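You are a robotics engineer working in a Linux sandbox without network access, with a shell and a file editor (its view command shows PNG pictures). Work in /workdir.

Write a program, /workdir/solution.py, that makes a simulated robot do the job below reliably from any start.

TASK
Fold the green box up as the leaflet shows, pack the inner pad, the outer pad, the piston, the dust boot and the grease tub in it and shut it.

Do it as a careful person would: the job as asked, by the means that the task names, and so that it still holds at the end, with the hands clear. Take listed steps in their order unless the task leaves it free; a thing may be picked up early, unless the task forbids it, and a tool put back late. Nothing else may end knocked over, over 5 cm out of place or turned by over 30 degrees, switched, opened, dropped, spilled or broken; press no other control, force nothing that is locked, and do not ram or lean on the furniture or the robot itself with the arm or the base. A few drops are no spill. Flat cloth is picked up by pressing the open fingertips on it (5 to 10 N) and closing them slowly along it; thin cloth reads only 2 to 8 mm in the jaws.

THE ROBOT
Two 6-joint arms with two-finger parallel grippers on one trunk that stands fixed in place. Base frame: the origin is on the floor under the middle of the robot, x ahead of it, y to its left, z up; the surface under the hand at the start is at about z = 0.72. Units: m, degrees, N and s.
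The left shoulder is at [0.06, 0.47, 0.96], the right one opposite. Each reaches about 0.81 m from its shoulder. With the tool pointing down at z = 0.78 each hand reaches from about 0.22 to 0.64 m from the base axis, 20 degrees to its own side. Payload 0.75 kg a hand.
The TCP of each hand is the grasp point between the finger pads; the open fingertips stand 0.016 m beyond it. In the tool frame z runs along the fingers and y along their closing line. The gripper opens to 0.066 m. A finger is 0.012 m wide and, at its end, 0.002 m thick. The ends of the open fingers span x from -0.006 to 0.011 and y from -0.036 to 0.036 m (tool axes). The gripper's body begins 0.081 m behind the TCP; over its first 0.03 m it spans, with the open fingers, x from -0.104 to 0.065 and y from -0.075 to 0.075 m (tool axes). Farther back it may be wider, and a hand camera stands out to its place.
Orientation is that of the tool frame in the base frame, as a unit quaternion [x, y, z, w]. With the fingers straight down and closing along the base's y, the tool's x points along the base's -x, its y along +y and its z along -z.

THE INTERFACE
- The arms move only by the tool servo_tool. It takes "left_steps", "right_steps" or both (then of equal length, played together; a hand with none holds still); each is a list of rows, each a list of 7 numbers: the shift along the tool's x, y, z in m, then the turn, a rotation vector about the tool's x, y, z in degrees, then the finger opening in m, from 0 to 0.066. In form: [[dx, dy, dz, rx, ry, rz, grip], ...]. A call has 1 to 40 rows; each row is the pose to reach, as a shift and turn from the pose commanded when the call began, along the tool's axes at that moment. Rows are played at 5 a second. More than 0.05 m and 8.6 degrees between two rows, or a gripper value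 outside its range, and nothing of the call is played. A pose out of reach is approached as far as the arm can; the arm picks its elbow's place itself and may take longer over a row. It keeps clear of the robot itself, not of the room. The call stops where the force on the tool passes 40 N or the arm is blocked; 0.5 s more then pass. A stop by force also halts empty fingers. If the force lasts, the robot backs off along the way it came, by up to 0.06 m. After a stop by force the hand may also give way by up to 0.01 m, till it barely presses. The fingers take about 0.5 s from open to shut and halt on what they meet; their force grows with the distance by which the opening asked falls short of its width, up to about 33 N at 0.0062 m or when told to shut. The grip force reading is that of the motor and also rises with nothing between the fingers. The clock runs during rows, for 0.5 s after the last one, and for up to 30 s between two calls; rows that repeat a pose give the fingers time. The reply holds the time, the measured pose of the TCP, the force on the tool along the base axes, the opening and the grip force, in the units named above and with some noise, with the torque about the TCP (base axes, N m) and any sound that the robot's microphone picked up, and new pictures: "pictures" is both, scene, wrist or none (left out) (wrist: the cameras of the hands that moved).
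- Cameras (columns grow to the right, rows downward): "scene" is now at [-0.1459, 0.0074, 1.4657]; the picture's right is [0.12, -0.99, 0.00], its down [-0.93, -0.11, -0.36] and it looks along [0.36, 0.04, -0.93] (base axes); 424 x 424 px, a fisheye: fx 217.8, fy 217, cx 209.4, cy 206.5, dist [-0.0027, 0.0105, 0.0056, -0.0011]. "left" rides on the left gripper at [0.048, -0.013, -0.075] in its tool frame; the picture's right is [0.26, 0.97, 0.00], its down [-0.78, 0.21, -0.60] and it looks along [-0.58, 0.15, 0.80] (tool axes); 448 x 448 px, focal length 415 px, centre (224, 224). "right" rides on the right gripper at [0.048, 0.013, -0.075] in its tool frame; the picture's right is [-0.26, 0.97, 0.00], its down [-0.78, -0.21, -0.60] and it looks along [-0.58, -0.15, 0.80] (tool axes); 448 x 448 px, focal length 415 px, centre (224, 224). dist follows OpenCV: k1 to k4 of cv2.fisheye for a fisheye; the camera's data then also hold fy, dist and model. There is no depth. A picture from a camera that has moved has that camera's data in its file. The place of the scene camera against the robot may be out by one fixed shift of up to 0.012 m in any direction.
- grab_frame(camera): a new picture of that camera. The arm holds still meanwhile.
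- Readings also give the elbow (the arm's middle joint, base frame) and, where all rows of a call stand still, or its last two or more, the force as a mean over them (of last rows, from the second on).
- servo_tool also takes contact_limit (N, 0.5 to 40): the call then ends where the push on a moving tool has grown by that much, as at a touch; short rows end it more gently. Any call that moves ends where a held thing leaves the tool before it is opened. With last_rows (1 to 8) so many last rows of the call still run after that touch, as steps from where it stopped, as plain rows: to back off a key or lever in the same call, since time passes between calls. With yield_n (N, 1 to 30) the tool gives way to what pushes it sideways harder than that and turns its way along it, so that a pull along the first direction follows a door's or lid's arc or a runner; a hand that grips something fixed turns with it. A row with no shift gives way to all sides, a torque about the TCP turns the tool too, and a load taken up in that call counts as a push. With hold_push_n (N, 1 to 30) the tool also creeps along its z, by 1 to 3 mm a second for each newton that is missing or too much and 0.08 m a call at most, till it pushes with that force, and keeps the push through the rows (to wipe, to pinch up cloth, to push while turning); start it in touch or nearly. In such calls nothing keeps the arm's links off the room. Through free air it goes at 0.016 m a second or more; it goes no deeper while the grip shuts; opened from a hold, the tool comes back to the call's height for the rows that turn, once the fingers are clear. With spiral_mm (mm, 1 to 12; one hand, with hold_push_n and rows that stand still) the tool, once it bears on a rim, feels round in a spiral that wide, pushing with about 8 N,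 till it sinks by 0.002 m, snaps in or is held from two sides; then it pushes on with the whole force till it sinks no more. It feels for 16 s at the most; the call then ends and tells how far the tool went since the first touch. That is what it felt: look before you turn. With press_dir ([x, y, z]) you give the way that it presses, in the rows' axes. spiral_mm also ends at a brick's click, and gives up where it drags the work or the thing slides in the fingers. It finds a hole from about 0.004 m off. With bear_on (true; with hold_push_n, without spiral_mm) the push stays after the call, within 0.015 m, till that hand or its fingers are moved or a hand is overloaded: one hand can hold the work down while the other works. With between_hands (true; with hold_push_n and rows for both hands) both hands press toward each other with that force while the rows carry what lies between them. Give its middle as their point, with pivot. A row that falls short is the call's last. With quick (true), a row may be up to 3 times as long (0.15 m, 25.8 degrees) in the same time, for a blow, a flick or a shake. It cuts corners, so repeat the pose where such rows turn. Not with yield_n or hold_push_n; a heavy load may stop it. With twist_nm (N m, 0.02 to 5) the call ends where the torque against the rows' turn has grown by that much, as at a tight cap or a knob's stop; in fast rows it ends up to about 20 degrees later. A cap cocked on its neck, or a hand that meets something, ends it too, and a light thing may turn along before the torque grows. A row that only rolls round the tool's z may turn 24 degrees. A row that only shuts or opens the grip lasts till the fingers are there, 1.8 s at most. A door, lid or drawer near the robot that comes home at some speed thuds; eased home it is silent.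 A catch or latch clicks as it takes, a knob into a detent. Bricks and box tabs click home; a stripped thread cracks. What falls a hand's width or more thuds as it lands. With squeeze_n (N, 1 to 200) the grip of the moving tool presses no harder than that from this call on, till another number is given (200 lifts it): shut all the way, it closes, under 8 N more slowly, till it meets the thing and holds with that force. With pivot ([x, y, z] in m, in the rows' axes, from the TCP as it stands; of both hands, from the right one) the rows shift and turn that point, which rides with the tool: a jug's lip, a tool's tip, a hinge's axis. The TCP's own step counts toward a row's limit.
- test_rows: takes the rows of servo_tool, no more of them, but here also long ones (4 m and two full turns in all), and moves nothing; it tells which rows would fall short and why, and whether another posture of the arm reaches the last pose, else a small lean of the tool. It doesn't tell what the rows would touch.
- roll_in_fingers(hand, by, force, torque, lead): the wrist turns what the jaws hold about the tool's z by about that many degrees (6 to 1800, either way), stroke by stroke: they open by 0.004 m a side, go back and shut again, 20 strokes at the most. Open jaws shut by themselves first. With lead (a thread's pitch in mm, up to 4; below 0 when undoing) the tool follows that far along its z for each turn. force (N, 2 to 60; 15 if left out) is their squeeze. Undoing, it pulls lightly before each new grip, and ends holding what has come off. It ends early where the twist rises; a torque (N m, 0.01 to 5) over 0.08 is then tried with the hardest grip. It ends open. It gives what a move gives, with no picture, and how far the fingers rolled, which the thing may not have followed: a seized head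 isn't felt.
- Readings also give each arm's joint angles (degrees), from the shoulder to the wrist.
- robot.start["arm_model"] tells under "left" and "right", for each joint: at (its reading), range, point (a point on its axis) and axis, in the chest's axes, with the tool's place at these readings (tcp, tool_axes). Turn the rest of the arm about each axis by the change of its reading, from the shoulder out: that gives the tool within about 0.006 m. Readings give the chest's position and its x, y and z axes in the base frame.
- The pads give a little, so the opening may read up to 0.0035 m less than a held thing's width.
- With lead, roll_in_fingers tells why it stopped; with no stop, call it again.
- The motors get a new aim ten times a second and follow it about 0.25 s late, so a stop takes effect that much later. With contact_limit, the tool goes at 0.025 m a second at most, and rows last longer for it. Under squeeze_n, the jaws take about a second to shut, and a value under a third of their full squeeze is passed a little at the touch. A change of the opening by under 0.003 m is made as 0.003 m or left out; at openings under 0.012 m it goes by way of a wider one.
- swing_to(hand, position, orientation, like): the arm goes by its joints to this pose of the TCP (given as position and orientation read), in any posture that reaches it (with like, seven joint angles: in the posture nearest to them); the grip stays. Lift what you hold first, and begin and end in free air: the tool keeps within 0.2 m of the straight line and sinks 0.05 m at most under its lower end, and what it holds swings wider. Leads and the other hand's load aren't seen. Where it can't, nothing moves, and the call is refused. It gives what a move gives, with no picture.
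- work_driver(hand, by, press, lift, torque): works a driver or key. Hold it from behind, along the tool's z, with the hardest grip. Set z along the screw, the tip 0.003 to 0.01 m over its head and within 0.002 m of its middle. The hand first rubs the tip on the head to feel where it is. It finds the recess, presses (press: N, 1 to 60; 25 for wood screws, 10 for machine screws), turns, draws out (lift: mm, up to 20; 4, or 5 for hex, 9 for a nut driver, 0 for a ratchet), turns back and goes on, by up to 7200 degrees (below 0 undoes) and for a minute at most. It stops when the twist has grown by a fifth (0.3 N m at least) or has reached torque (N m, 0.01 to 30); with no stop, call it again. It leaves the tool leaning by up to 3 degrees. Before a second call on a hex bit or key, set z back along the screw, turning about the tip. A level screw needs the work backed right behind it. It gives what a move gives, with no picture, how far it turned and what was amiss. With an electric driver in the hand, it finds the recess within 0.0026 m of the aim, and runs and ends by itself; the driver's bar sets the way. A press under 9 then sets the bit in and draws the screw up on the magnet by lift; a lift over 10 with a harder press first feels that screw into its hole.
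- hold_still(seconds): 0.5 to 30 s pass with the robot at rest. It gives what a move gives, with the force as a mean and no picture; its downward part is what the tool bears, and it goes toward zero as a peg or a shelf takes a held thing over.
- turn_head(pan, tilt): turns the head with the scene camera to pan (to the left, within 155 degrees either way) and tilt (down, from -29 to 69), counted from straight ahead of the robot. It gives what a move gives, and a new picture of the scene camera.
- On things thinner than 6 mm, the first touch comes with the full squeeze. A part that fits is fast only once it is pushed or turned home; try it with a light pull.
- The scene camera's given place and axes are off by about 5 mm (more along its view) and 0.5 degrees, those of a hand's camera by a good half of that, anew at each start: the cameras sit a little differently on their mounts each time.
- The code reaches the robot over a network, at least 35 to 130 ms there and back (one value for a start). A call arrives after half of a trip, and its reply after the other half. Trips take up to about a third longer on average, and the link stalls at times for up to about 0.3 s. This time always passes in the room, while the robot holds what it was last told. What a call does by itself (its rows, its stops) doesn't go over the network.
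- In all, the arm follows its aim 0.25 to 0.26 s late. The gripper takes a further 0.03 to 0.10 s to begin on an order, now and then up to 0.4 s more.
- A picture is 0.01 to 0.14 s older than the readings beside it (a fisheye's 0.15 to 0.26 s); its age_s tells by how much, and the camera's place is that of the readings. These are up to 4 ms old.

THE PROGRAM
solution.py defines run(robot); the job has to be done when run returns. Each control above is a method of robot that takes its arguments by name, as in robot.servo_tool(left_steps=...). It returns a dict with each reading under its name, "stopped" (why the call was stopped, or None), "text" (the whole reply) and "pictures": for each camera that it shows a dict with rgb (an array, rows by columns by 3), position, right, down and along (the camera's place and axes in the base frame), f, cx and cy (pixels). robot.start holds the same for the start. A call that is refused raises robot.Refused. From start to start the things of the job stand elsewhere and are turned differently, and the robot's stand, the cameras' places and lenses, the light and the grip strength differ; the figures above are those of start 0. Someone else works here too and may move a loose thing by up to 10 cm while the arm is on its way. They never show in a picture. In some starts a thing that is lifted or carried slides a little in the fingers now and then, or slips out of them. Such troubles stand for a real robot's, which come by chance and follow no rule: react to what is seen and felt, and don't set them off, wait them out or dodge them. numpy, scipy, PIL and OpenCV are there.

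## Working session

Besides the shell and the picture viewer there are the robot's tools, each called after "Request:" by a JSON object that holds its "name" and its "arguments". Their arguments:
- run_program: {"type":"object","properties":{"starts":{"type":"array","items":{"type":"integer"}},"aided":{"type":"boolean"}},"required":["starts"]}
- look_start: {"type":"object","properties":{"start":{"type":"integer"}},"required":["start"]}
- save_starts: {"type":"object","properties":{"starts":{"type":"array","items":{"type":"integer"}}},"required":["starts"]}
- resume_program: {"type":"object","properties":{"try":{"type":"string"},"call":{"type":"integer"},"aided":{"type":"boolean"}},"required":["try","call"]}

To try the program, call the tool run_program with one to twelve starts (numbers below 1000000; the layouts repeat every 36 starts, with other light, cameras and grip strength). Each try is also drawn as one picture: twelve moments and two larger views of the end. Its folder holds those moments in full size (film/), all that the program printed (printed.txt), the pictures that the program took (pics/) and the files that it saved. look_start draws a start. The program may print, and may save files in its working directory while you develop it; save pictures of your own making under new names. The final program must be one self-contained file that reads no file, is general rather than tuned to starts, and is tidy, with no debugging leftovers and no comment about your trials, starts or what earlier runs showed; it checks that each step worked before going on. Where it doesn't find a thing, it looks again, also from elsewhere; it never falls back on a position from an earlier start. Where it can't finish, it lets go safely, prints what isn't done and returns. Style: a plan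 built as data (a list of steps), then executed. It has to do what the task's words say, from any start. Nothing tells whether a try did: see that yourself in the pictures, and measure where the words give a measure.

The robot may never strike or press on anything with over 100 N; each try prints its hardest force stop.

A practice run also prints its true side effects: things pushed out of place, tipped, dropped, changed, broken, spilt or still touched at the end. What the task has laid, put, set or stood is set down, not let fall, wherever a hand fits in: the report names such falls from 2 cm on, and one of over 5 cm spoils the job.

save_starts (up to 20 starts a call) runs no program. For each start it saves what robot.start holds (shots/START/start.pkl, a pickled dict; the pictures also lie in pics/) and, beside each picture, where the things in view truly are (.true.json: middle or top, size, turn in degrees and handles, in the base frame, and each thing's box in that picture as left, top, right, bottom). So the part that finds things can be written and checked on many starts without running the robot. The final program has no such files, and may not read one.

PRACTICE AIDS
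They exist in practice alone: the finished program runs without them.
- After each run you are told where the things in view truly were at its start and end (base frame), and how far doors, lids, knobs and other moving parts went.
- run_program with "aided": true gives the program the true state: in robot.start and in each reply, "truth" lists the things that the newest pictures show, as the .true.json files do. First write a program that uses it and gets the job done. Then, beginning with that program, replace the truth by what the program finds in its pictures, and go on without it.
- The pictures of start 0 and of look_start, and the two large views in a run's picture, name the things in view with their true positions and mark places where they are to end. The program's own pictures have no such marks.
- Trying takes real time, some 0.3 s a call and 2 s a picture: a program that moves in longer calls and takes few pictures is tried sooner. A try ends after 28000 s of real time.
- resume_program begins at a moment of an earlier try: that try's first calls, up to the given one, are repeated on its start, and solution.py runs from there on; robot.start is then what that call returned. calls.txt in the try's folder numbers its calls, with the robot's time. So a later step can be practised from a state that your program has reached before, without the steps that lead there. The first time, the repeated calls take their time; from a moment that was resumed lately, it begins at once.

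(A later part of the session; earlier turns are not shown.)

```bash
cd /workdir; for d in runs/07[2345]_start*; do grep -h " steer \| lean " $d/out.txt 2>/dev/null | head -2 | cut -c5-150 | sed "s/^/${d#runs/} /; s/w 0.0 g 2.//"; done | grep steer; echo; awk '/^== 12/{f=1} /^== 13/{f=0} f' runs/075_start103/out.txt | cut -c1-190
```

```text
072_start1 steer      tip -1 -64 53.5 miss -1.0 0.5 -1.9 F -7 -13 2  | flap 109.2 lid 65.6 | 342 -9 721 y0 t0
072_start11 steer      tip 3 -68 55.5 miss 2.7 -3.4 0.7 F -8 -17 9  | bearL 91.2 flap 105.0 front 90.6 inner 98.8 lid 68.0 top 80.2 | 342 -20 721 y0
072_start12 steer      tip 1 -70 53.2 miss 1.3 -5.3 -2.1 F -13 -24 8  | bearL 92.2 bearR 92.2 fearL 90.8 flap 99.1 front 90.6 inner 99.2 lid 64.3 | 
072_start13 steer      tip 0 -65 53.2 miss 0.1 -1.1 -2.2 F -8 -14 2  | bearR 90.7 flap 106.7 inner 99.1 lid 64.8 | 337 -17 721 y0 t0
072_start31 steer      tip 0 -63 54.7 miss 0.2 1.5 -0.0 F -8 -13 4  | flap 110.6 | 343 -1 721 y-2 t0
072_start4 steer      tip -0 -63 52.8 miss -0.0 1.7 -2.6 F -8 -13 4  | flap 110.2 inner 98.2 lid 65.7 | 348 -11 721 y0 t0
072_start8 steer      tip 0 -63 54.1 miss 0.4 1.7 -1.3 F -7 -13 3  | fearL 89.6 flap 115.2 lid 67.0 | 341 -12 721 y-1 t0
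073_start15 steer      tip -1 -63 54.2 miss -1.2 1.6 -1.2 F -8 -15 2  | flap 113.7 lid 67.0 | 345 -14 721 y-1 t0
073_start25 steer      tip -1 -64 53.6 miss -0.6 0.5 -1.7 F -8 -14 4  | fearL 89.6 flap 115.1 | 338 -22 721 y-2 t0
073_start29 steer      tip -0 -61 56.7 miss -0.3 3.1 1.3 F -8 -14 5  | flap 122.9 lid 66.5 | 336 -24 721 y-2 t0
074_start39 steer      tip -1 -65 53.3 miss -0.9 -0.7 -2.1 F -7 -13 2  | flap 109.3 lid 66.8 | 340 -19 721 y0 t0
074_start43 steer      tip 0 -64 55.5 miss 0.2 0.8 0.7 F -8 -13 4  | flap 112.8 | 335 -12 721 y0 t0
074_start57 steer      tip 1 -61 56.9 miss 0.8 2.8 1.6 F -7 -12 4  | back 88.9 flap 114.2 lid 71.3 | 337 -12 721 y-1 t0
074_start60 steer      tip -2 -63 53.0 miss -1.6 1.2 -2.3 F -7 -11 3  | flap 112.8 inner 99.0 lid 68.1 | 346 -16 721 y-1 t0
074_start64 steer      tip -0 -61 56.7 miss -0.2 3.2 1.3 F -11 -14 4 w 0.0 g 15 | flap 119.8 | 337 -22 721 y1 t0
074_start66 steer      tip -0 -63 54.6 miss -0.1 0.9 -0.8 F -10 -14 2  | flap 114.1 lid 66.5 | 349 -16 721 y-1 t0
074_start68 steer      tip 1 -63 55.8 miss 0.7 1.2 0.4 F -8 -14 3  | flap 119.9 lid 66.4 | 343 -17 721 y-1 t0
074_start71 steer      tip 0 -63 54.5 miss 0.1 1.1 -0.3 F -8 -13 3  | flap 111.1 inner 98.9 lid 65.5 top 80.1 | 345 -15 721 y-1 t0
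075_start103 steer      tip 3 -71 52.6 miss 2.8 -6.7 -2.2 F -13 -27 9  | flap 94.5 front 90.7 lid 63.9 | 344 0 721 y-2 t0
075_start77 steer      tip -1 -63 53.7 miss -0.6 1.1 -1.6 F -7 -12 3 w 0.0 g 18 | bearL 91.1 flap 110.7 inner 97.7 lid 67.5 top 81.3 | 348 -16 721 y0 t0
075_start90 steer      tip 2 -63 55.3 miss 1.6 1.6 -0.1 F -10 -16 4  | flap 110.7 inner 99.5 lid 66.5 top 79.5 | 357 -14 721 y-1 t0
075_start93 steer      tip 1 -63 55.1 miss 0.9 1.0 -0.2 F -8 -12 2 w 0.0 g 17 | flap 107.9 lid 66.4 | 341 -14 721 y0 t0
075_start94 steer      tip -1 -64 52.6 miss -0.7 -0.1 -2.7 F -9 -15 2  | flap 112.3 inner 98.8 lid 65.7 top 80.2 | 341 -11 721 y0 t0
075_start95 steer      tip 0 -65 54.4 miss 0.2 -0.3 -0.9 F -7 -13 2  | flap 113.1 lid 64.8 | 348 -18 721 y-1 t0

== 12 fold the front wall up and roll the inner wall over | call 392 t 961
pair left [ 0.   -0.56 -0.83]
head 0.57 150 152 0.94 2
397  fit 96 0.73 moved 3 -2 0.1 err 1 -0 0.1 front 2(0) | top -5(0)
inner wall right [-0.    0.07 -1.  ] cost 0.05 slack 28 gap 13 q [ 54.  26. 105.   0.  47.  49.]
400 work       tip -2 -132 30.3 miss -1.9 -4.0 -2.3 F -10 -27 7 w 66.0 g 0 | front 8.4 inner 13.6 top 14.3 | 301 28 721 y1 t0
403  fit 104 0.80 moved 2 2 -0.1 err 1 1 -0.5 front 0(-0) | 
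inner wall right [-0.    0.07 -1.  ] cost 1.46 slack 27 gap 9 q [  55.   26.  105.    1.   46. -130.]
410 work       tip -0 -121 37.7 miss -0.4 3.8 3.2 F -9 -20 8 w 66.0 g 0 | front 0.6 inner 18.2 top 41.3 | 302 28 721 y1 t0
413  fit 93 0.90 moved 1 0 0.8 err 1 1 -0.2 front -0(-0) | top 10(17) inner 12(5)
front wall right [-0.01  0.59 -0.81] cost 0.74 slack 16 gap 11 q [ 41.  16. 131.  71.  29. -29.]
423  fit 199 0.87 moved 2 -0 -0.3 err 3 1 -0.6 front 37(-99) | top 7(18) inner 15(6)
inner wall right [-0.15  0.57 -0.81] cost 2.87 slack 15 gap 7 q [ 35.  17. 128.  59.  39. -22.]
425 roll       tip -17 -62 17.3 miss 2.6 3.8 7.2 F 2 -2 14 w 34.8 g 6 | fearL 90.1 fearR 90.1 front 90.5 inner 48.7 sideL 90.3 top 98.4 | 302 28 721 y1 t0
427 pinch      tip -16 -72 17.9 miss 4.3 1.8 11.5 F -0 -8 4 w 10.8 g 32 | inner 110.4 top 69.6 | 303 29 721 y2 t0
428 rub        tip -16 -72 10.5 miss 4.2 1.3 1.8 F -3 -8 21 w 9.2 g 13 | inner 100.9 top 79.6 | 303 29 721 y2 t0 heard=click, click
432  fit 68 0.92 moved -3 2 0.5 err -1 3 -0.3 front 90(90) | 
```

```bash
cd /workdir; cat src/o_front.py | cut -c1-220
```

```text
# ---------------------------------------------------------------- raising the front wall and rolling the inner wall over
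# The tool leans out over the front, so that its fingers are a ramp under the inner wall's edge.

RIDGE, INNER_HINGE, INNER_EDGE = -.1247, -.1315, -.1763
FRONT_WALL = ('front', 'top', 'inner', 'floor', 'fearL', 'fearR')


def front_frames(front, top, inner):
    return panel_frames({'front': front, 'top': top, 'inner': inner})


def front_jaws(room, tip, tilt, lean, side, finger, width):
    """The tool's pose with its inner (1) or outer (-1) fingertip at a point of the box."""
    R = turn(EX, tilt)
    lowest = .0047 * abs(np.sin(np.radians(lean)))
    return room.box @ tool_pose(tip + R @ EZ * lowest, R @ turn(EY, lean) @ -EZ, side * R @ EY, side * finger, width)


def under_edge(along, shape, overlap, slope):
    """Where a fingertip is that carries the inner wall's edge on a face rising at this slope, or pushes the wall once that is steeper."""
    T = front_frames(*shape)['inner']
    steep = np.radians(max(slope, sum(shape)))
    return apply(T, (along, INNER_EDGE, 0)) + overlap * vec(0, np.cos(steep), -np.sin(steep))


def scoop_stroke(room, along, lean, side, tilt=36, goal=80):
    """The outer fingertip gets under the edge and swings the front wall up."""
    def at(tip, push=(0, 0), step=.025):
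        return Way(front_jaws(room, tip, tilt, lean, side, -1, .03), .03, room.box[:3, :3] @ (0, *push), step)

    slope, (start, top, inner) = 84 - tilt, (room.angles.get(name, 0.) for name in ('front', 'top', 'inner'))
    foot = under_edge(along, (start, top, inner), .013, slope)
    foot[2] = max(foot[2], .004)
    arc = [under_edge(along, (front, min(26, top + .5 * (front - start)), inner + min(6, .3 * (front - start))), .013, slope) for front in np.linspace(start + 5, goal, 9)]
    stroke = [at(foot + (0, -.025, .07)), at(foot + (0, -.025, .01)), at(foot - EY * .025, step=.005), at(foot, step=.006)]
    stroke += [at(tip, (2, 1), .012) for tip in arc]
    rest = under_edge(along, (set_of(goal) - 8, top, inner), .005, slope)
    return stroke + [at(tip, step=.02) for tip in arc[-2:3:-1]] + [at(rest), at(rest + (0, -.025, .01)), at(rest + (0, -.03, .05))]


def roll_stroke(room, along, lean, side):
    """The inner fingertip stands the front wall up, wipes the inner wall over and down until its tabs meet the floor,
    and lands on the floor before it. The outer finger backs the front wall."""
    def at(front, top, inner, reach, push, shift=(0, 0, 0), step=.01):
        angle = front + top + inner
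        tilt = np.interp(angle, (170, 205, 240), (35, 8, -12))
        tip = under_edge(along, (front, top, inner), INNER_HINGE - INNER_EDGE - reach, 113 - tilt) + shift
        tip = tip - turn(EX, tilt)[:, 1] * np.interp(angle, (150, 200), (.002, 0))
        width = np.clip(backed(tip, tilt, front) + np.interp(angle, (190, 215), (.008, 0)), .018, WIDE - .002)
        return Way(front_jaws(room, tip, tilt, lean, side, 1, width), width, room.box[:3, :3] @ (0, *push), step, wait=int(front > 85))

    front, top, inner = np.maximum([room.angles.get(name, 0.) for name in FRONT], (22, 0, 0))
    stroke = [at(front, top, inner, .025, (0, 0), shift, .025) for shift in ((0, -.05, .04), (0, -.025, 0))]
    stroke += [at(max(front, angle), top + more, inner + more, .02, (more * .5, 0)) for angle, more in ((0, 0), (50, 2), (66, 4), (80, 5), (89, 7))]
    stroke += [at(90, max(top + 7, shape[0]), max(inner + 7, shape[1]), reach, push) for *shape, reach, push in (
        (42, 15, .022, (5, -3)), (62, 17, .025, (3, -6)), (82, 20, .028, (1, -8)), (96, 26, .031, (2, -7)), (98, 40, .035, (3, -5)),
        (98, 52, .04, (4, -3)), (98, 59, .047, (4, -3)))]
    return stroke


def backed(tip, tilt, front):
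    """The opening at which the outer finger touches the front wall, with the inner fingertip at a point."""
    _, closing, up = turn(EX, tilt).T
    wall = front_frames(front, 0, 0)['front']
    corner = apply(wall, (tip[0], RIDGE, 0)) - tip
    by_tip = -np.dot(corner, wall[:3, 2]) / np.dot(closing, wall[:3, 2])
    return max(by_tip, -np.dot(corner, closing) - .1 * np.dot(corner, up)) if np.dot(corner, up) > 0 else by_tip


def pinch_way(room, along, lean, side):
    """The fingers squeeze the inner wall to the front wall; the inner one is a ramp that helps the tabs over the floor."""
    tip = vec(along, -.066, .004)
    width = backed(tip, -12, 90)
    return Way(front_jaws(room, tip, -12, lean, side, 1, width), 0., room.box[:3, :3] @ (0, 2, -3), .005, width, 5)


def seat_ways(room, along, lean, side):
    """The fingers rub the pinched double wall down: first from where they pinched it, then from higher up."""
    def at(tilt, height, push):
        return Way(front_jaws(room, vec(along, -.0733, height), tilt, lean, side, 0, 0), 0., -EZ * push, .005, .009, 4)

    return [at(-8, .008, 8), at(-4, .008, 16), at(-5, .008, 24), at(-3, .01, 0), at(4, .026, 0), at(4, .024, 12), at(-5, .02, 24)]


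def front_options(stroke_of, room):
    return [(abs(lean) / 20 + abs(along) * 10, stroke_of(room, along, lean, side)) for along in (0, -.02, .02) for lean in LEANS[:7] for side in (1, -1)]


def rub_options(room, goal=50.):
    crease = room.box @ frame(p=(0, -.0034, 0)) @ crease_axes('top', 0)
    return [(abs(lean) / 8, rub_stroke(crease, .0482, crease_size('inner')[1], lean, side, goal)) for lean in LEANS[:5] for side in (1, -1)]


def roll_options(room):
    return front_options(lambda *how: (roll_stroke(*how), [pinch_way(*how)], seat_ways(*how)), room)


def front_hold(room):
    jobs = [roll_options(room)] + ([front_options(scoop_stroke, room), rub_options(room)] if room.angles.get('front', 0) < 22 else [])
    return 'left', hold_options(room, 'left', [(0, .055), (0, .04)], EY, lean=34), ('floor',), [(options, FRONT_WALL) for options in jobs]


def lift_front(room, goal):
    """Takes the inner wall's edge off the table; the bend goes into the crease behind it."""
    play(room, 'right', room.best('right', rub_options(room, goal), FRONT_WALL, 'inner wall'))
    room.expect(front=0., top=12., inner=10.)


def raise_front(room):
    stroke = room.best('right', front_options(scoop_stroke, room), FRONT_WALL, 'front wall')
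    room.travel('right', stroke[0].pose, stroke[0].grip)
    room.rig.follow('right', stroke[:2])
    room.rig.settle('right')
    room.rig.follow('right', stroke[2:])
    back_off(room, 'right')
    room.expect(front=33., top=12., inner=10.)


def seat_tabs(room, ways):
    """Rubs the double wall down until its tabs click into their slots, and lets go of it."""
    rig, arm = room.rig, room.rig.arm['right']
    for squeeze in (14, 20, 9):
        if rig.clicks < 2:
            rig.follow('right', ways[:2], squeeze_n=7)
            rig.follow('right', ways[1:], squeeze_n=squeeze)
            sync(rig, room, 'seat', 'right')  # DEV
    free = raised(arm.aim, max(0, apply(arm.pose, TIP)[2] - apply(arm.aim, TIP)[2]))
    rig.follow('right', [Way(free, 0., wait=1), Way(free, .015, wait=3), Way(raised(free, .015), .02, step=.006)])
    rig.follow('right', [Way(raised(free, .03), .03), Way(raised(free, .08), .03)], squeeze_n=200)
    room.expect(front=89., top=80., inner=100.)


def pinch_walls(room, pinch):
    """Squeezes the double wall until its creases have given way. Tells whether the hand still has it."""
    rig, arm = room.rig, room.rig.arm['right']
    for attempt in range(3):
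        if attempt:
            opening = arm.width + .006
            rig.follow('right', [Way(arm.aim, opening, wait=2), Way(pinch.pose, opening, -10 * EZ, .004, wait=3)])
        if not rig.follow('right', [pinch]):
            return False
        rig.wait(9)
        sync(rig, room, 'pinch', 'right')  # DEV
        if arm.width < .0135:
            break
    return True


def roll_over(room):
    """Rolls the inner wall over, pinches it, and seats it in the same grip."""
    rig = room.rig
    (above, *roll), (pinch,), seat = room.best('right', roll_options(room), FRONT_WALL, 'inner wall')
    room.travel('right', above.pose, above.grip)
    rig.follow('right', roll, squeeze_n=200)
    sync(rig, room, 'roll', 'right')  # DEV
    if np.linalg.norm(apply(rig.arm['right'].pose, TIP) - apply(roll[-1].pose, TIP)) < .018 and pinch_walls(room, pinch):
        rig.follow('right', seat[:3], squeeze_n=14)
        sync(rig, room, 'rub', 'right')  # DEV
        seat_tabs(room, seat[3:])
    back_off(room, 'right')
    room.expect(front=89., top=80., inner=100.)


def seat_again(room):
    ways = room.best('right', front_options(seat_ways, room), FRONT_WALL, 'inner wall')[4:]
    room.travel('right', raised(ways[0].pose, .06), .03)
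    room.rig.follow('right', [Way(ways[0].pose, .03)])
    room.rig.settle('right')
    seat_tabs(room, ways[:1] + ways)


def fold_front(room):
    """The left hand holds the floor, and the right one takes the front wall on from where it stands."""
    hold(room, *front_hold(room))
    goal, scooped, rolled = 50., False, False
    for _ in range(9):
        inspect(room, 'right', ('front',))
        front, top, inner = (room.angles[name] for name in FRONT)
        if front > 78 and room.rig.clicks >= 2:
            room.angles.update(front=89.5, top=80., inner=100.)
            return let_go(room, 'left')
        if front > 78:
            seat_again(room)
        elif rolled:
            raise Trouble('the inner wall has sprung back')
        elif front > 22:
            roll_over(room)
            rolled = True
        elif under_edge(0, (front, top, inner), 0, 0)[2] > .005 and not scooped:
            raise_front(room)
            scooped = True
        else:
            lift_front(room, goal)
            goal, scooped = goal + 5, False
    raise Trouble('the tabs have not clicked')
```

```bash
cd /workdir; cat src/f_rig.py | cut -c1-200
```

```text
# ---------------------------------------------------------------- the robot

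STIFFNESS = vec(200, 280, 380, 40, 100, 20)
FRICTION = vec(.15, 1.1, .45, .3, .35, .25)
SAG = vec(0, 2.7, .7, 0, 0, 0)


class Trouble(Exception):
    """A step did not work."""


class Arm:
    """What is known of one arm: its readings, its last command, and how both differ from the truth."""

    def __init__(self, hand):
        self.hand = hand
        self.errors = np.zeros(15)
        self.mount = CAMERA[hand]
        self.lead = np.array([-FRICTION, FRICTION])
        self.way = np.zeros(6)
        self.astray = self.bearing = False
        self.q = self.goal = self.command = self.read = self.grip = self.width = None

    def true_pose(self, q, errors=None):
        e = self.errors if errors is None else errors
        return frame(p=e[6:9]) @ links(self.hand, q + np.degrees(e[:6]))[0] @ nudge(e[9:])

    def joints(self, T, like=None):
        """The joint readings at which the tool truly has the pose T."""
        e = self.errors
        q = joints_for(self.hand, frame(p=-e[6:9]) @ T @ inv(nudge(e[9:])), like)
        return None if q is None else q - np.degrees(e[:6])

    @property
    def pose(self):
        return self.true_pose(self.q)

    @property
    def aim(self):
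        return self.true_pose(self.goal)

    def push(self, q, force):
        """How far the joints must be told to go on for the fingertips to push with this force."""
        J = jacobian(self.hand, q)
        lever = links(self.hand, q)[0][:3, :3] @ TIP
        return np.degrees(J.T @ np.r_[force, np.cross(lever, force)] / STIFFNESS)

    def sag(self, q):
        T, points, axes = links(self.hand, q)
        return SAG * (np.cross(apply(T, (0, 0, -.1)) - points, EZ) * axes).sum(1)

    def ahead(self, q):
        """The lead that the joints need against their sag, and against their friction the way that they go now."""
        return self.sag(q) + self.lead.mean(0) + self.way * (self.lead[1] - self.lead[0]) / 2

    def resting(self):
        """The command that a stop leaves behind: it holds the arm where it is."""
        return links(self.hand, self.q + self.sag(self.q))[0]


def between(A, B, grip):
    """As few rows as will take the tool from one commanded pose to another."""
    D = inv(A) @ B
    n = int(max(np.linalg.norm(D[:3, 3]) / .049, np.degrees(np.linalg.norm(rotvec(D[:3, :3]))) / 8.5)) + 1
    return [(blend(A, B, k / n), grip) for k in range(1, n + 1)]


class Rig:
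    """Moves the tools along true paths, and takes pictures."""

    def __init__(self, robot):
        self.robot = robot
        self.arm = {h: Arm(h) for h in HANDS}
        self.scene_error, self.carrying, self.clicks = np.eye(4), False, 0
        self.log = []  # DEV
        self.take(robot.start)
        for arm in self.arm.values():
            arm.command, arm.goal, arm.grip = arm.read, arm.q, arm.width

    def take(self, reply):
        self.reply = reply
        self.clicks += str(reply.get('heard')).count('click')
        for h, arm in self.arm.items():
            q = np.delete(reply[h + '_joint angles'], 2)
            arm.read = frame(Rotation.from_quat(reply[h + '_orientation']).as_matrix(), reply[h + '_position'])
            J = jacobian(h, q)[:3]
            miss = arm.read[:3, 3] - links(h, q)[0][:3, 3]
            arm.q = q + np.degrees(J.T @ np.linalg.solve(J @ J.T + .05 * np.eye(3), miss))
            arm.width, arm.force = reply[h + '_gripper_width'], np.array(reply[h + '_contact_force'])
        self.log.append(dict(reply={k: v for k, v in reply.items() if k != 'pictures'}, n=self.robot.n, state=dump_state(self), scene_error=self.scene_error, clicks=self.clicks, arms={h: pickle.loads(

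    def swing(self, hand, T, like=None):
        arm = self.arm[hand]
        q = joints_for(hand, T, like)
        self.take(self.robot.swing_to(hand=hand, position=T[:3, 3].tolist(), orientation=Rotation.from_matrix(T[:3, :3]).as_quat().tolist(),
                                      like=np.insert(q, 2, 0).tolist()))
        arm.way, arm.command, arm.goal, arm.astray = np.zeros(6), T, q, False

    def send(self, tracks, **options):
        """Plays commanded poses with openings, a list for each hand. Card that gives way between the fingers does not end it."""
        length = max(map(len, tracks.values()))
        tracks = {h: track + track[-1:] * (length - len(track)) for h, track in tracks.items()}
        done, slips = 0, 0
        while done < length:
            count = min(40, length - done)
            for h, track in tracks.items():
                for k in range(1, count):
                    if np.linalg.norm(rotvec(self.arm[h].command[:3, :3].T @ track[done + k][0][:3, :3])) > np.radians(100):
                        count = min(count, k)
            steps = {}
            for h, track in tracks.items():
                moves = [(inv(self.arm[h].command) @ T, grip) for T, grip in track[done:done + count]]
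                steps[h + '_steps'] = [[*D[:3, 3].tolist(), *np.degrees(rotvec(D[:3, :3])).tolist(), float(grip)] for D, grip in moves]
                self.arm[h].command, self.arm[h].grip = track[done + count - 1]
            self.take(self.robot.servo_tool(**steps, **options))
            stopped = self.reply['stopped']
            if stopped or any('out of reach' in key for key in self.reply): print('stopped:', stopped, [v for k, v in self.reply.items() if 'out of reach' in k])  # DEV
            if stopped and 'left the tool' in stopped and not self.carrying and slips < 4:
                row = done + max(0, int(re.search(r'\d+', stopped)[0]) - 2)
                rest = {h: tracks[h][row:] if h in tracks else [(arm.command, arm.grip)] for h, arm in self.arm.items()}
                for h, arm in self.arm.items():
                    arm.command = arm.resting()
                    rest[h] = between(arm.command, *rest[h][0]) + rest[h][1:]
                length = max(map(len, rest.values()))
                tracks, done, slips = {h: track + track[-1:] * (length - len(track)) for h, track in rest.items()}, 0, slips + 1
            elif stopped or any('out of reach' in key for key in self.reply):
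                self.recover(tracks, stopped)
                return False
            else:
                done += count
        return True

    def recover(self, moved, stopped):
        """After a call that fell short. A stop also takes the push off a hand that only held the work down, so that is put on again."""
        for h in moved:
            arm = self.arm[h]
            arm.command, arm.goal, arm.way, arm.astray, arm.bearing = arm.resting(), arm.q, np.zeros(6), True, False
        for h in set(HANDS) - set(moved) if stopped else ():
            arm = self.arm[h]
            before, arm.command, arm.astray = arm.command, arm.resting(), True
            if arm.bearing:
                self.send({h: between(arm.command, before, arm.grip) + [(before, arm.grip)]})

    def track(self, hand, joints, grip=None, force=None, after=()):
        """The commands that take the joints through these readings, after some that are still to be sent."""
        arm = self.arm[hand]
        grips = np.broadcast_to(arm.grip if grip is None else grip, len(joints))
        forces = np.broadcast_to(np.zeros(3) if force is None else force, (len(joints), 3))
        rows, last, held = [], after[-1][0] if after else arm.command, arm.goal.copy()
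        for q, grip, force in zip(joints, grips, forces):
            moved = np.abs(q - held) > .12
            arm.way, held = np.where(moved, np.sign(q - held), arm.way), np.where(moved, q, held)
            T = links(hand, q + arm.ahead(q) + arm.push(q, force))[0]
            rows += between(last, T, grip)
            last = T
        arm.goal, arm.bearing = joints[-1], forces[-1].any()
        return rows

    def line(self, hand, poses, step=.025):
        """Joint readings along straight lines through these true poses."""
        arm = self.arm[hand]
        A, joints = arm.aim, [arm.goal]
        for B in poses:
            n = int(max(np.linalg.norm(B[:3, 3] - A[:3, 3]) / step, np.degrees(np.linalg.norm(rotvec(A[:3, :3].T @ B[:3, :3]))) / min(6.5, step * 500))) + 1
            for k in range(1, n + 1):
                joints.append(arm.joints(blend(A, B, k / n), joints[-1]))
                if slack(joints[-1]) < -1:
                    raise Trouble(f'the {hand} hand cannot reach {B[:3, 3].round(3)}')
            A = B
        return joints[1:]

    def sweep(self, hand, q):
        """Joint readings along a straight line in the joints."""
        start = self.arm[hand].goal
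        poses = [links(hand, start + (q - start) * s)[0] for s in np.linspace(0, 1, 13)]
        cost = max(max(np.linalg.norm(B[:3, 3] - A[:3, 3]) / .04, np.degrees(np.linalg.norm(rotvec(A[:3, :3].T @ B[:3, :3]))) / 7.5)
                   for A, B in zip(poses, poses[1:]))
        n = int(12 * cost) + 1
        return [start + (q - start) * k / n for k in range(1, n + 1)]

    def follow(self, hand, stroke, **options):
        """Goes through the points of a stroke; the opening changes in steps that the fingers can make."""
        arm, rows = self.arm[hand], []
        before = given = arm.grip
        for way in stroke:
            joints, grips = self.line(hand, [way.pose], way.step), []
            for grip in np.linspace(before, way.grip, len(joints) + 1)[1:]:
                if abs(grip - given) >= .003 or grip == way.grip in (0, WIDE):
                    given = grip
                grips.append(given)
            rows += self.track(hand, joints, grips, way.force, rows)
            rows += rows[-1:] * way.wait
            before = way.grip
        return self.send({hand: rows}, **options)

    def wait(self, seconds):
        self.take(self.robot.hold_still(seconds=seconds))

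    def press_home(self, hand, force, seconds, most=20.):
        """Stays at the goal for a while, pushing along a force as hard as it takes for the fingertips to be there."""
        arm, way = self.arm[hand], unit(force)
        for _ in range(int(seconds / 1.5)):
            miss = np.dot(apply(arm.aim, TIP) - apply(arm.pose, TIP), way)
            force = way * np.clip(np.dot(force, way) + 700 * miss, 0, most)
            if not self.send({hand: self.track(hand, [arm.goal], force=force) * 5}):
                return False
        return True

    def settle(self, hand, within=.0012, tries=3):
        """In free air: brings the joints to their goal, and learns their friction on the way."""
        arm = self.arm[hand]
        for _ in range(tries):
            miss = arm.goal - arm.q
            if np.linalg.norm(apply(arm.aim, TIP) - apply(arm.pose, TIP)) < within:
                break
            for j in np.flatnonzero(np.abs(miss) > .1):
                if arm.way[j]:
                    arm.lead[int(arm.way[j] > 0), j] += .5 * miss[j]
                arm.way[j] = np.sign(miss[j])
            self.send({hand: self.track(hand, [arm.goal])})

    def look(self, camera):
        """A new picture, with the camera where it truly is."""
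        reply = self.robot.grab_frame(camera=camera)
        view = View(reply['pictures'][camera])
        if camera == 'scene':
            view.pose = view.pose @ self.scene_error
        else:
            arm = self.arm[camera]
            view.hand, view.q = camera, arm.q
            view.pose = arm.pose @ arm.mount
            view.hidden = finger_mask(view, arm.mount, arm.width)
        self.log.append(dict(snap=camera, pic={k: v for k, v in reply['pictures'][camera].items() if k != 'rgb'}, call=self.robot.n, truth=reply.get('truth'), pose=view.pose, hidden=np.packbits(view.h
        return view


def tool_pose(tip, z, y, finger=0, width=0.):
    """The tool's pose with a fingertip (the one at +y or -y; 0 for the middle) at tip, its z as given and its y as near to y as may be."""
    z = unit(z)
    y = unit(np.asarray(y, float) - z * np.dot(y, z))
    R = np.array([np.cross(y, z), y, z]).T
    return frame(R, tip - R @ (TIP + EY * finger * width / 2))


PARK = {h: tool_pose((.33, .47 * SIDE[h], 1.03), -EZ, EY) for h in HANDS}
DRAWN_IN = {h: tool_pose((.27, .3 * SIDE[h], .92), -EZ, EY) for h in HANDS}


def calibrate(rig, views, scene, pose):
    """Finds the errors of both arms' readings, and of the scene camera's place, from pictures of the flat blank. Gives the blank's pose."""
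    for h, arm in rig.arm.items():
        arm.mount = find_mount(h, [v for v in views if v.hand == h])
    spread = np.r_[np.tile(np.r_[np.radians([.8, 1, 1, 2.5, 2, 2.5]), [.004] * 3, [.004] * 3, [.006] * 3], 2), .02, .02, .05]

    def unpack(x):
        return {'left': x[:15], 'right': x[15:30]}, frame(turn(EZ, yaw_of(pose) + np.degrees(x[32])), pose[:3, 3] + (x[30], x[31], 0))

    x, seen = np.zeros(33), []
    for rough in (True, False):
        errors, box = unpack(x)
        seen = []
        for view in views:
            arm = rig.arm[view.hand]
            view.pose, view.hidden = arm.true_pose(view.q, errors[view.hand]) @ arm.mount, finger_mask(view, arm.mount, WIDE)
            guess = find_box(view, (), box, .07, 9)[0] if rough else box
            fit = Fit(view, guess, box_spread=(1e-5, .01), camera_spread=(.02, 4.), reaches=(24, 16, 12, 8, 5, 3, 3) if rough else (8, 5, 3, 3))
            if fit.count > 60 and fit.share > .6:
                spread_of_view = np.linalg.inv(fit.information[6:, 6:] + np.eye(6)) + np.diag([.0005 ** 2] * 3 + [.0015 ** 2] * 3)
                seen.append((view, inv(fit.camera) @ fit.pose, np.linalg.cholesky(np.linalg.inv(spread_of_view)).T))

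        def misses(x):
            errors, box = unpack(x)
            out = [x / spread]
            for view, box_in_camera, weight in seen:
                arm = rig.arm[view.hand]
                D = box_in_camera @ inv(box) @ arm.true_pose(view.q, errors[view.hand]) @ arm.mount
                out.append(weight @ np.r_[D[:3, 3], cv2.Rodrigues(D[:3, :3])[0][:, 0]])
            return np.concatenate(out)

        for scale in (100, 10, 3, 3):
            r = misses(x)
            J = np.array([(misses(x + 1e-6 * e) - r) / 1e-6 for e in np.eye(33)]).T
            w = np.r_[np.ones(33), np.repeat(1 / (1 + (r[33:].reshape(-1, 6) ** 2).mean(1) / scale ** 2), 6)]
            x = x - np.linalg.solve(J.T @ (J * w[:, None]), J.T @ (w * r))
    errors, box = unpack(x)
    for h, arm in rig.arm.items():
        arm.errors = errors[h]
    print('calibration', [v.hand[0] for v, _, _ in seen], np.sqrt((r[33:].reshape(-1, 6) ** 2).mean(1)).round(1))  # DEV
    for view in views:
        view.pose = rig.arm[view.hand].true_pose(view.q) @ rig.arm[view.hand].mount
    given = scene.pose
    scene.pose = box @ inv(pose) @ given
    fit = Fit(scene, box, box_spread=(1e-5, .01), camera_spread=(.01, .7))
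    rig.scene_error = inv(given) @ fit.camera
    scene.pose = fit.camera
    return box, {h: sum(v.hand == h for v, _, _ in seen) for h in HANDS}
```

```bash
cd /workdir; ls runs/075_start91/pics | sort -n | grep png | head -24 | tr '\n' ' '; python3 - <<'P'
import cv2,glob,os,numpy as np
G=sorted(glob.glob('/workdir/runs/075_start91/pics/*.png'),key=lambda f:int(os.path.basename(f).split('_')[0]))
G=[g for g in G if 'scene' not in g][6:18]
ims=[cv2.imread(g) for g in G]; print([os.path.basename(g) for g in G])
cv2.imwrite('/workdir/v/a.png',np.vstack([np.hstack(ims[k:k+3]) for k in (0,3)]))
P
for d in runs/07[2345]_start*; do grep -h "^parts" $d/out.txt 2>/dev/null | head -1 | sed "s/^/${d#runs/} /; s/(\[[-0-9., ]*\], //g; s/[)'{}:]//g"; done; grep -n "top [0-9]" runs/075_start103/out.txt | cut -c1-170 | sed -n 8,16p
```

```text
000_left.png 000_right.png 000_scene.png 003_scene.png 007_left.png 011_left.png 013_left.png 018_right.png 022_right.png 024_right.png 027_scene.png 031_right.png 033_right.png 036_right.png 038_right.png 041_left.png 043_left.png 047_right.png 050_right.png 052_right.png 056_left.png 058_left.png 060_left.png 064_right.png ['022_right.png', '024_right.png', '031_right.png', '033_right.png', '036_right.png', '038_right.png', '041_left.png', '043_left.png', '047_right.png', '050_right.png', '052_right.png', '056_left.png']
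072_start1 parts inner pad 0.9, outer pad 0.89, piston 0.77, dust boot 0.8, grease tub 0.92 13
072_start11 parts inner pad 0.8, outer pad 0.82, piston 0.92, dust boot 0.81, grease tub 0.82 13
072_start12 parts inner pad 0.89, outer pad 0.75, piston 0.76, dust boot 0.91, grease tub 0.9 13
072_start13 parts inner pad 0.7, outer pad 0.92, piston 0.97, dust boot 0.89, grease tub 0.91 15
072_start15 parts inner pad 0.88, outer pad 0.84, piston 0.96, dust boot 0.75, grease tub 0.97 13
072_start16 parts inner pad 0.94, outer pad 0.81, piston 0.96, dust boot 0.95, grease tub 0.9 13
072_start2 parts inner pad 0.93, outer pad 0.83, piston 0.69, dust boot 0.95, grease tub 0.9 13
072_start21 parts inner pad 0.93, outer pad 0.84, piston 0.94, dust boot 0.76, grease tub 0.84 24
072_start31 parts inner pad 0.89, outer pad 0.87, piston 0.97, dust boot 0.88, grease tub 0.84 13
072_start4 parts inner pad 0.92, outer pad 0.77, piston 0.93, dust boot 0.75, grease tub 0.97 14
072_start6 parts inner pad 0.92, outer pad 0.84, piston 0.98, dust boot 0.95, grease tub 0.99 13
072_start8 parts inner pad 0.94, outer pad 0.72, piston 0.95, dust boot 0.93, grease tub 0.88 13
073_start15 parts inner pad 0.89, outer pad 0.83, piston 0.94, dust boot 0.76, grease tub 0.97 13
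073_start16 parts inner pad 0.94, outer pad 0.82, piston 0.96, dust boot 0.93, grease tub 0.89 13
073_start18 parts inner pad 0.76, outer pad 0.83, piston 0.97, dust boot 0.97, grease tub 0.95 13
073_start19 parts inner pad 0.86, outer pad 0.93, piston 0.97, dust boot 0.93, grease tub 0.94 13
073_start2 parts inner pad 0.93, outer pad 0.81, piston 0.7, dust boot 0.95, grease tub 0.9 13
073_start21 parts inner pad 0.92, outer pad 0.84, piston 0.95, dust boot 0.76, grease tub 0.88 24
073_start22 parts inner pad 0.89, outer pad 0.87, piston 0.77, dust boot 0.97, grease tub 0.96 13
073_start23 parts inner pad 0.9, outer pad 0.77, piston 0.84, dust boot 0.89, grease tub 0.96 13
073_start25 parts inner pad 0.81, outer pad 0.9, piston 0.95, dust boot 0.87, grease tub 0.88 13
073_start27 parts inner pad 0.9, outer pad 0.84, piston 0.95, dust boot 0.9, grease tub 0.93 13
073_start29 parts inner pad 0.87, outer pad 0.85, piston 0.87, dust boot 0.88, grease tub 0.95 13
073_start6 parts inner pad 0.92, outer pad 0.83, piston 0.99, dust boot 0.95, grease tub 0.99 13
074_start38 parts inner pad 0.88, outer pad 0.88, piston 0.76, dust boot 0.92, grease tub 0.91 15
074_start39 parts inner pad 0.93, outer pad 0.95, piston 0.96, dust boot 0.92, grease tub 0.84 13
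074_start43 parts inner pad 0.88, outer pad 0.76, piston 0.95, dust boot 0.96, grease tub 0.91 13
074_start57 parts inner pad 0.92, outer pad 0.91, piston 0.99, dust boot 0.85, grease tub 0.88 24
074_start60 parts inner pad 0.93, outer pad 0.97, piston 0.98, dust boot 0.88, grease tub 0.89 13
074_start64 parts inner pad 0.89, outer pad 0.9, piston 0.92, dust boot 0.8, grease tub 0.94 13
074_start66 parts inner pad 0.91, outer pad 0.93, piston 0.98, dust boot 0.95, grease tub 0.91 13
074_start68 parts inner pad 0.91, outer pad 0.82, piston 0.91, dust boot 0.88, grease tub 0.94 13
074_start69 parts inner pad 0.89, outer pad 0.86, piston 0.96, dust boot 0.98, grease tub 0.95 13
074_start71 parts inner pad 0.9, outer pad 0.9, piston 0.75, dust boot 0.93, grease tub 0.91 13
075_start103 parts inner pad 0.89, outer pad 0.88, piston 0.97, dust boot 0.9, grease tub 0.83 13
075_start105 parts inner pad 0.9, outer pad 0.83, piston 0.97, dust boot 0.96, grease tub 0.92 13
075_start74 parts inner pad 0.91, outer pad 0.83, piston 0.74, dust boot 0.92, grease tub 0.89 15
075_start77 parts inner pad 0.89, outer pad 0.84, piston 0.88, dust boot 0.79, grease tub 0.81 14
075_start81 parts inner pad 0.93, outer pad 0.77, piston 0.82, dust boot 0.77, grease tub 0.91 13
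075_start90 parts inner pad 0.74, outer pad 0.87, piston 0.98, dust boot 0.87, grease tub 0.9 15
075_start91 parts inner pad 0.9, outer pad 0.69, piston 0.9, dust boot 0.6, grease tub 0.97 31
075_start93 parts inner pad 0.93, outer pad 0.86, piston 0.98, dust boot 0.89, grease tub 0.82 25
075_start94 parts inner pad 0.89, outer pad 0.85, piston 0.68, dust boot 0.97, grease tub 0.97 13
075_start95 parts inner pad 0.87, outer pad 0.78, piston 0.8, dust boot 0.9, grease tub 0.92 13
075_start99 parts inner pad 0.92, outer pad 0.85, piston 0.97, dust boot 0.9, grease tub 0.93 13
178:485 work       tip -105 225 12.4 miss -4.7 -1.0 -2.0 F -13 4 14 w 52.4 g 8 | bearL 86.3 inner 99.9 sideR 90.3 top 79.1 wingL 36.1 | 402 -81 722 y1 t0
301:826 hook_stroke tip 31 309 76.5 miss 1.5 0.6 -2.0 F 2 -0 4 w 0.0 g 23 | bearL 86.8 bearR 86.9 flap 59.0 inner 93.3 lid -1.4 top 85.8 | 342 3 721 y0 t0
302:828  fit 197 0.85 moved -1 -7 -0.4 err -1 -5 0.1 back 10(-99) | top 80(86) inner 99(93)
305:833  fit 190 0.86 moved 1 0 0.2 err -0 -5 0.3 back 20(-99) | top 80(86) inner 99(93)
307:838 swing_stroke tip 2 39 81.5 miss 1.8 -0.5 1.5 F -6 11 6 w 0.0 g 25 | back 90.5 bearL 90.0 bearR 90.0 flap 58.2 inner 92.8 lid 52.0 top 86.3 | 343 5 721 y-1 t0
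309:843  fit 136 0.62 moved 0 3 -1.8 err 1 4 -0.3 back 92(90) | top 80(86)
310:845  fit 118 0.95 moved 1 -1 0.3 err 2 2 -0.1 back 93(90) | top 80(86)
319:867  fit 6 0.08 moved -36 -0 1.1 err -22 65 -44.3  | top 80(86) inner 99(93) back 89(51) lid 68(40)
321:870  fit 38 0.25 moved 37 -0 -2.2 err 16 -15 -89.9  | top 80(86) inner 99(93) back 89(56) lid 68(42)
```

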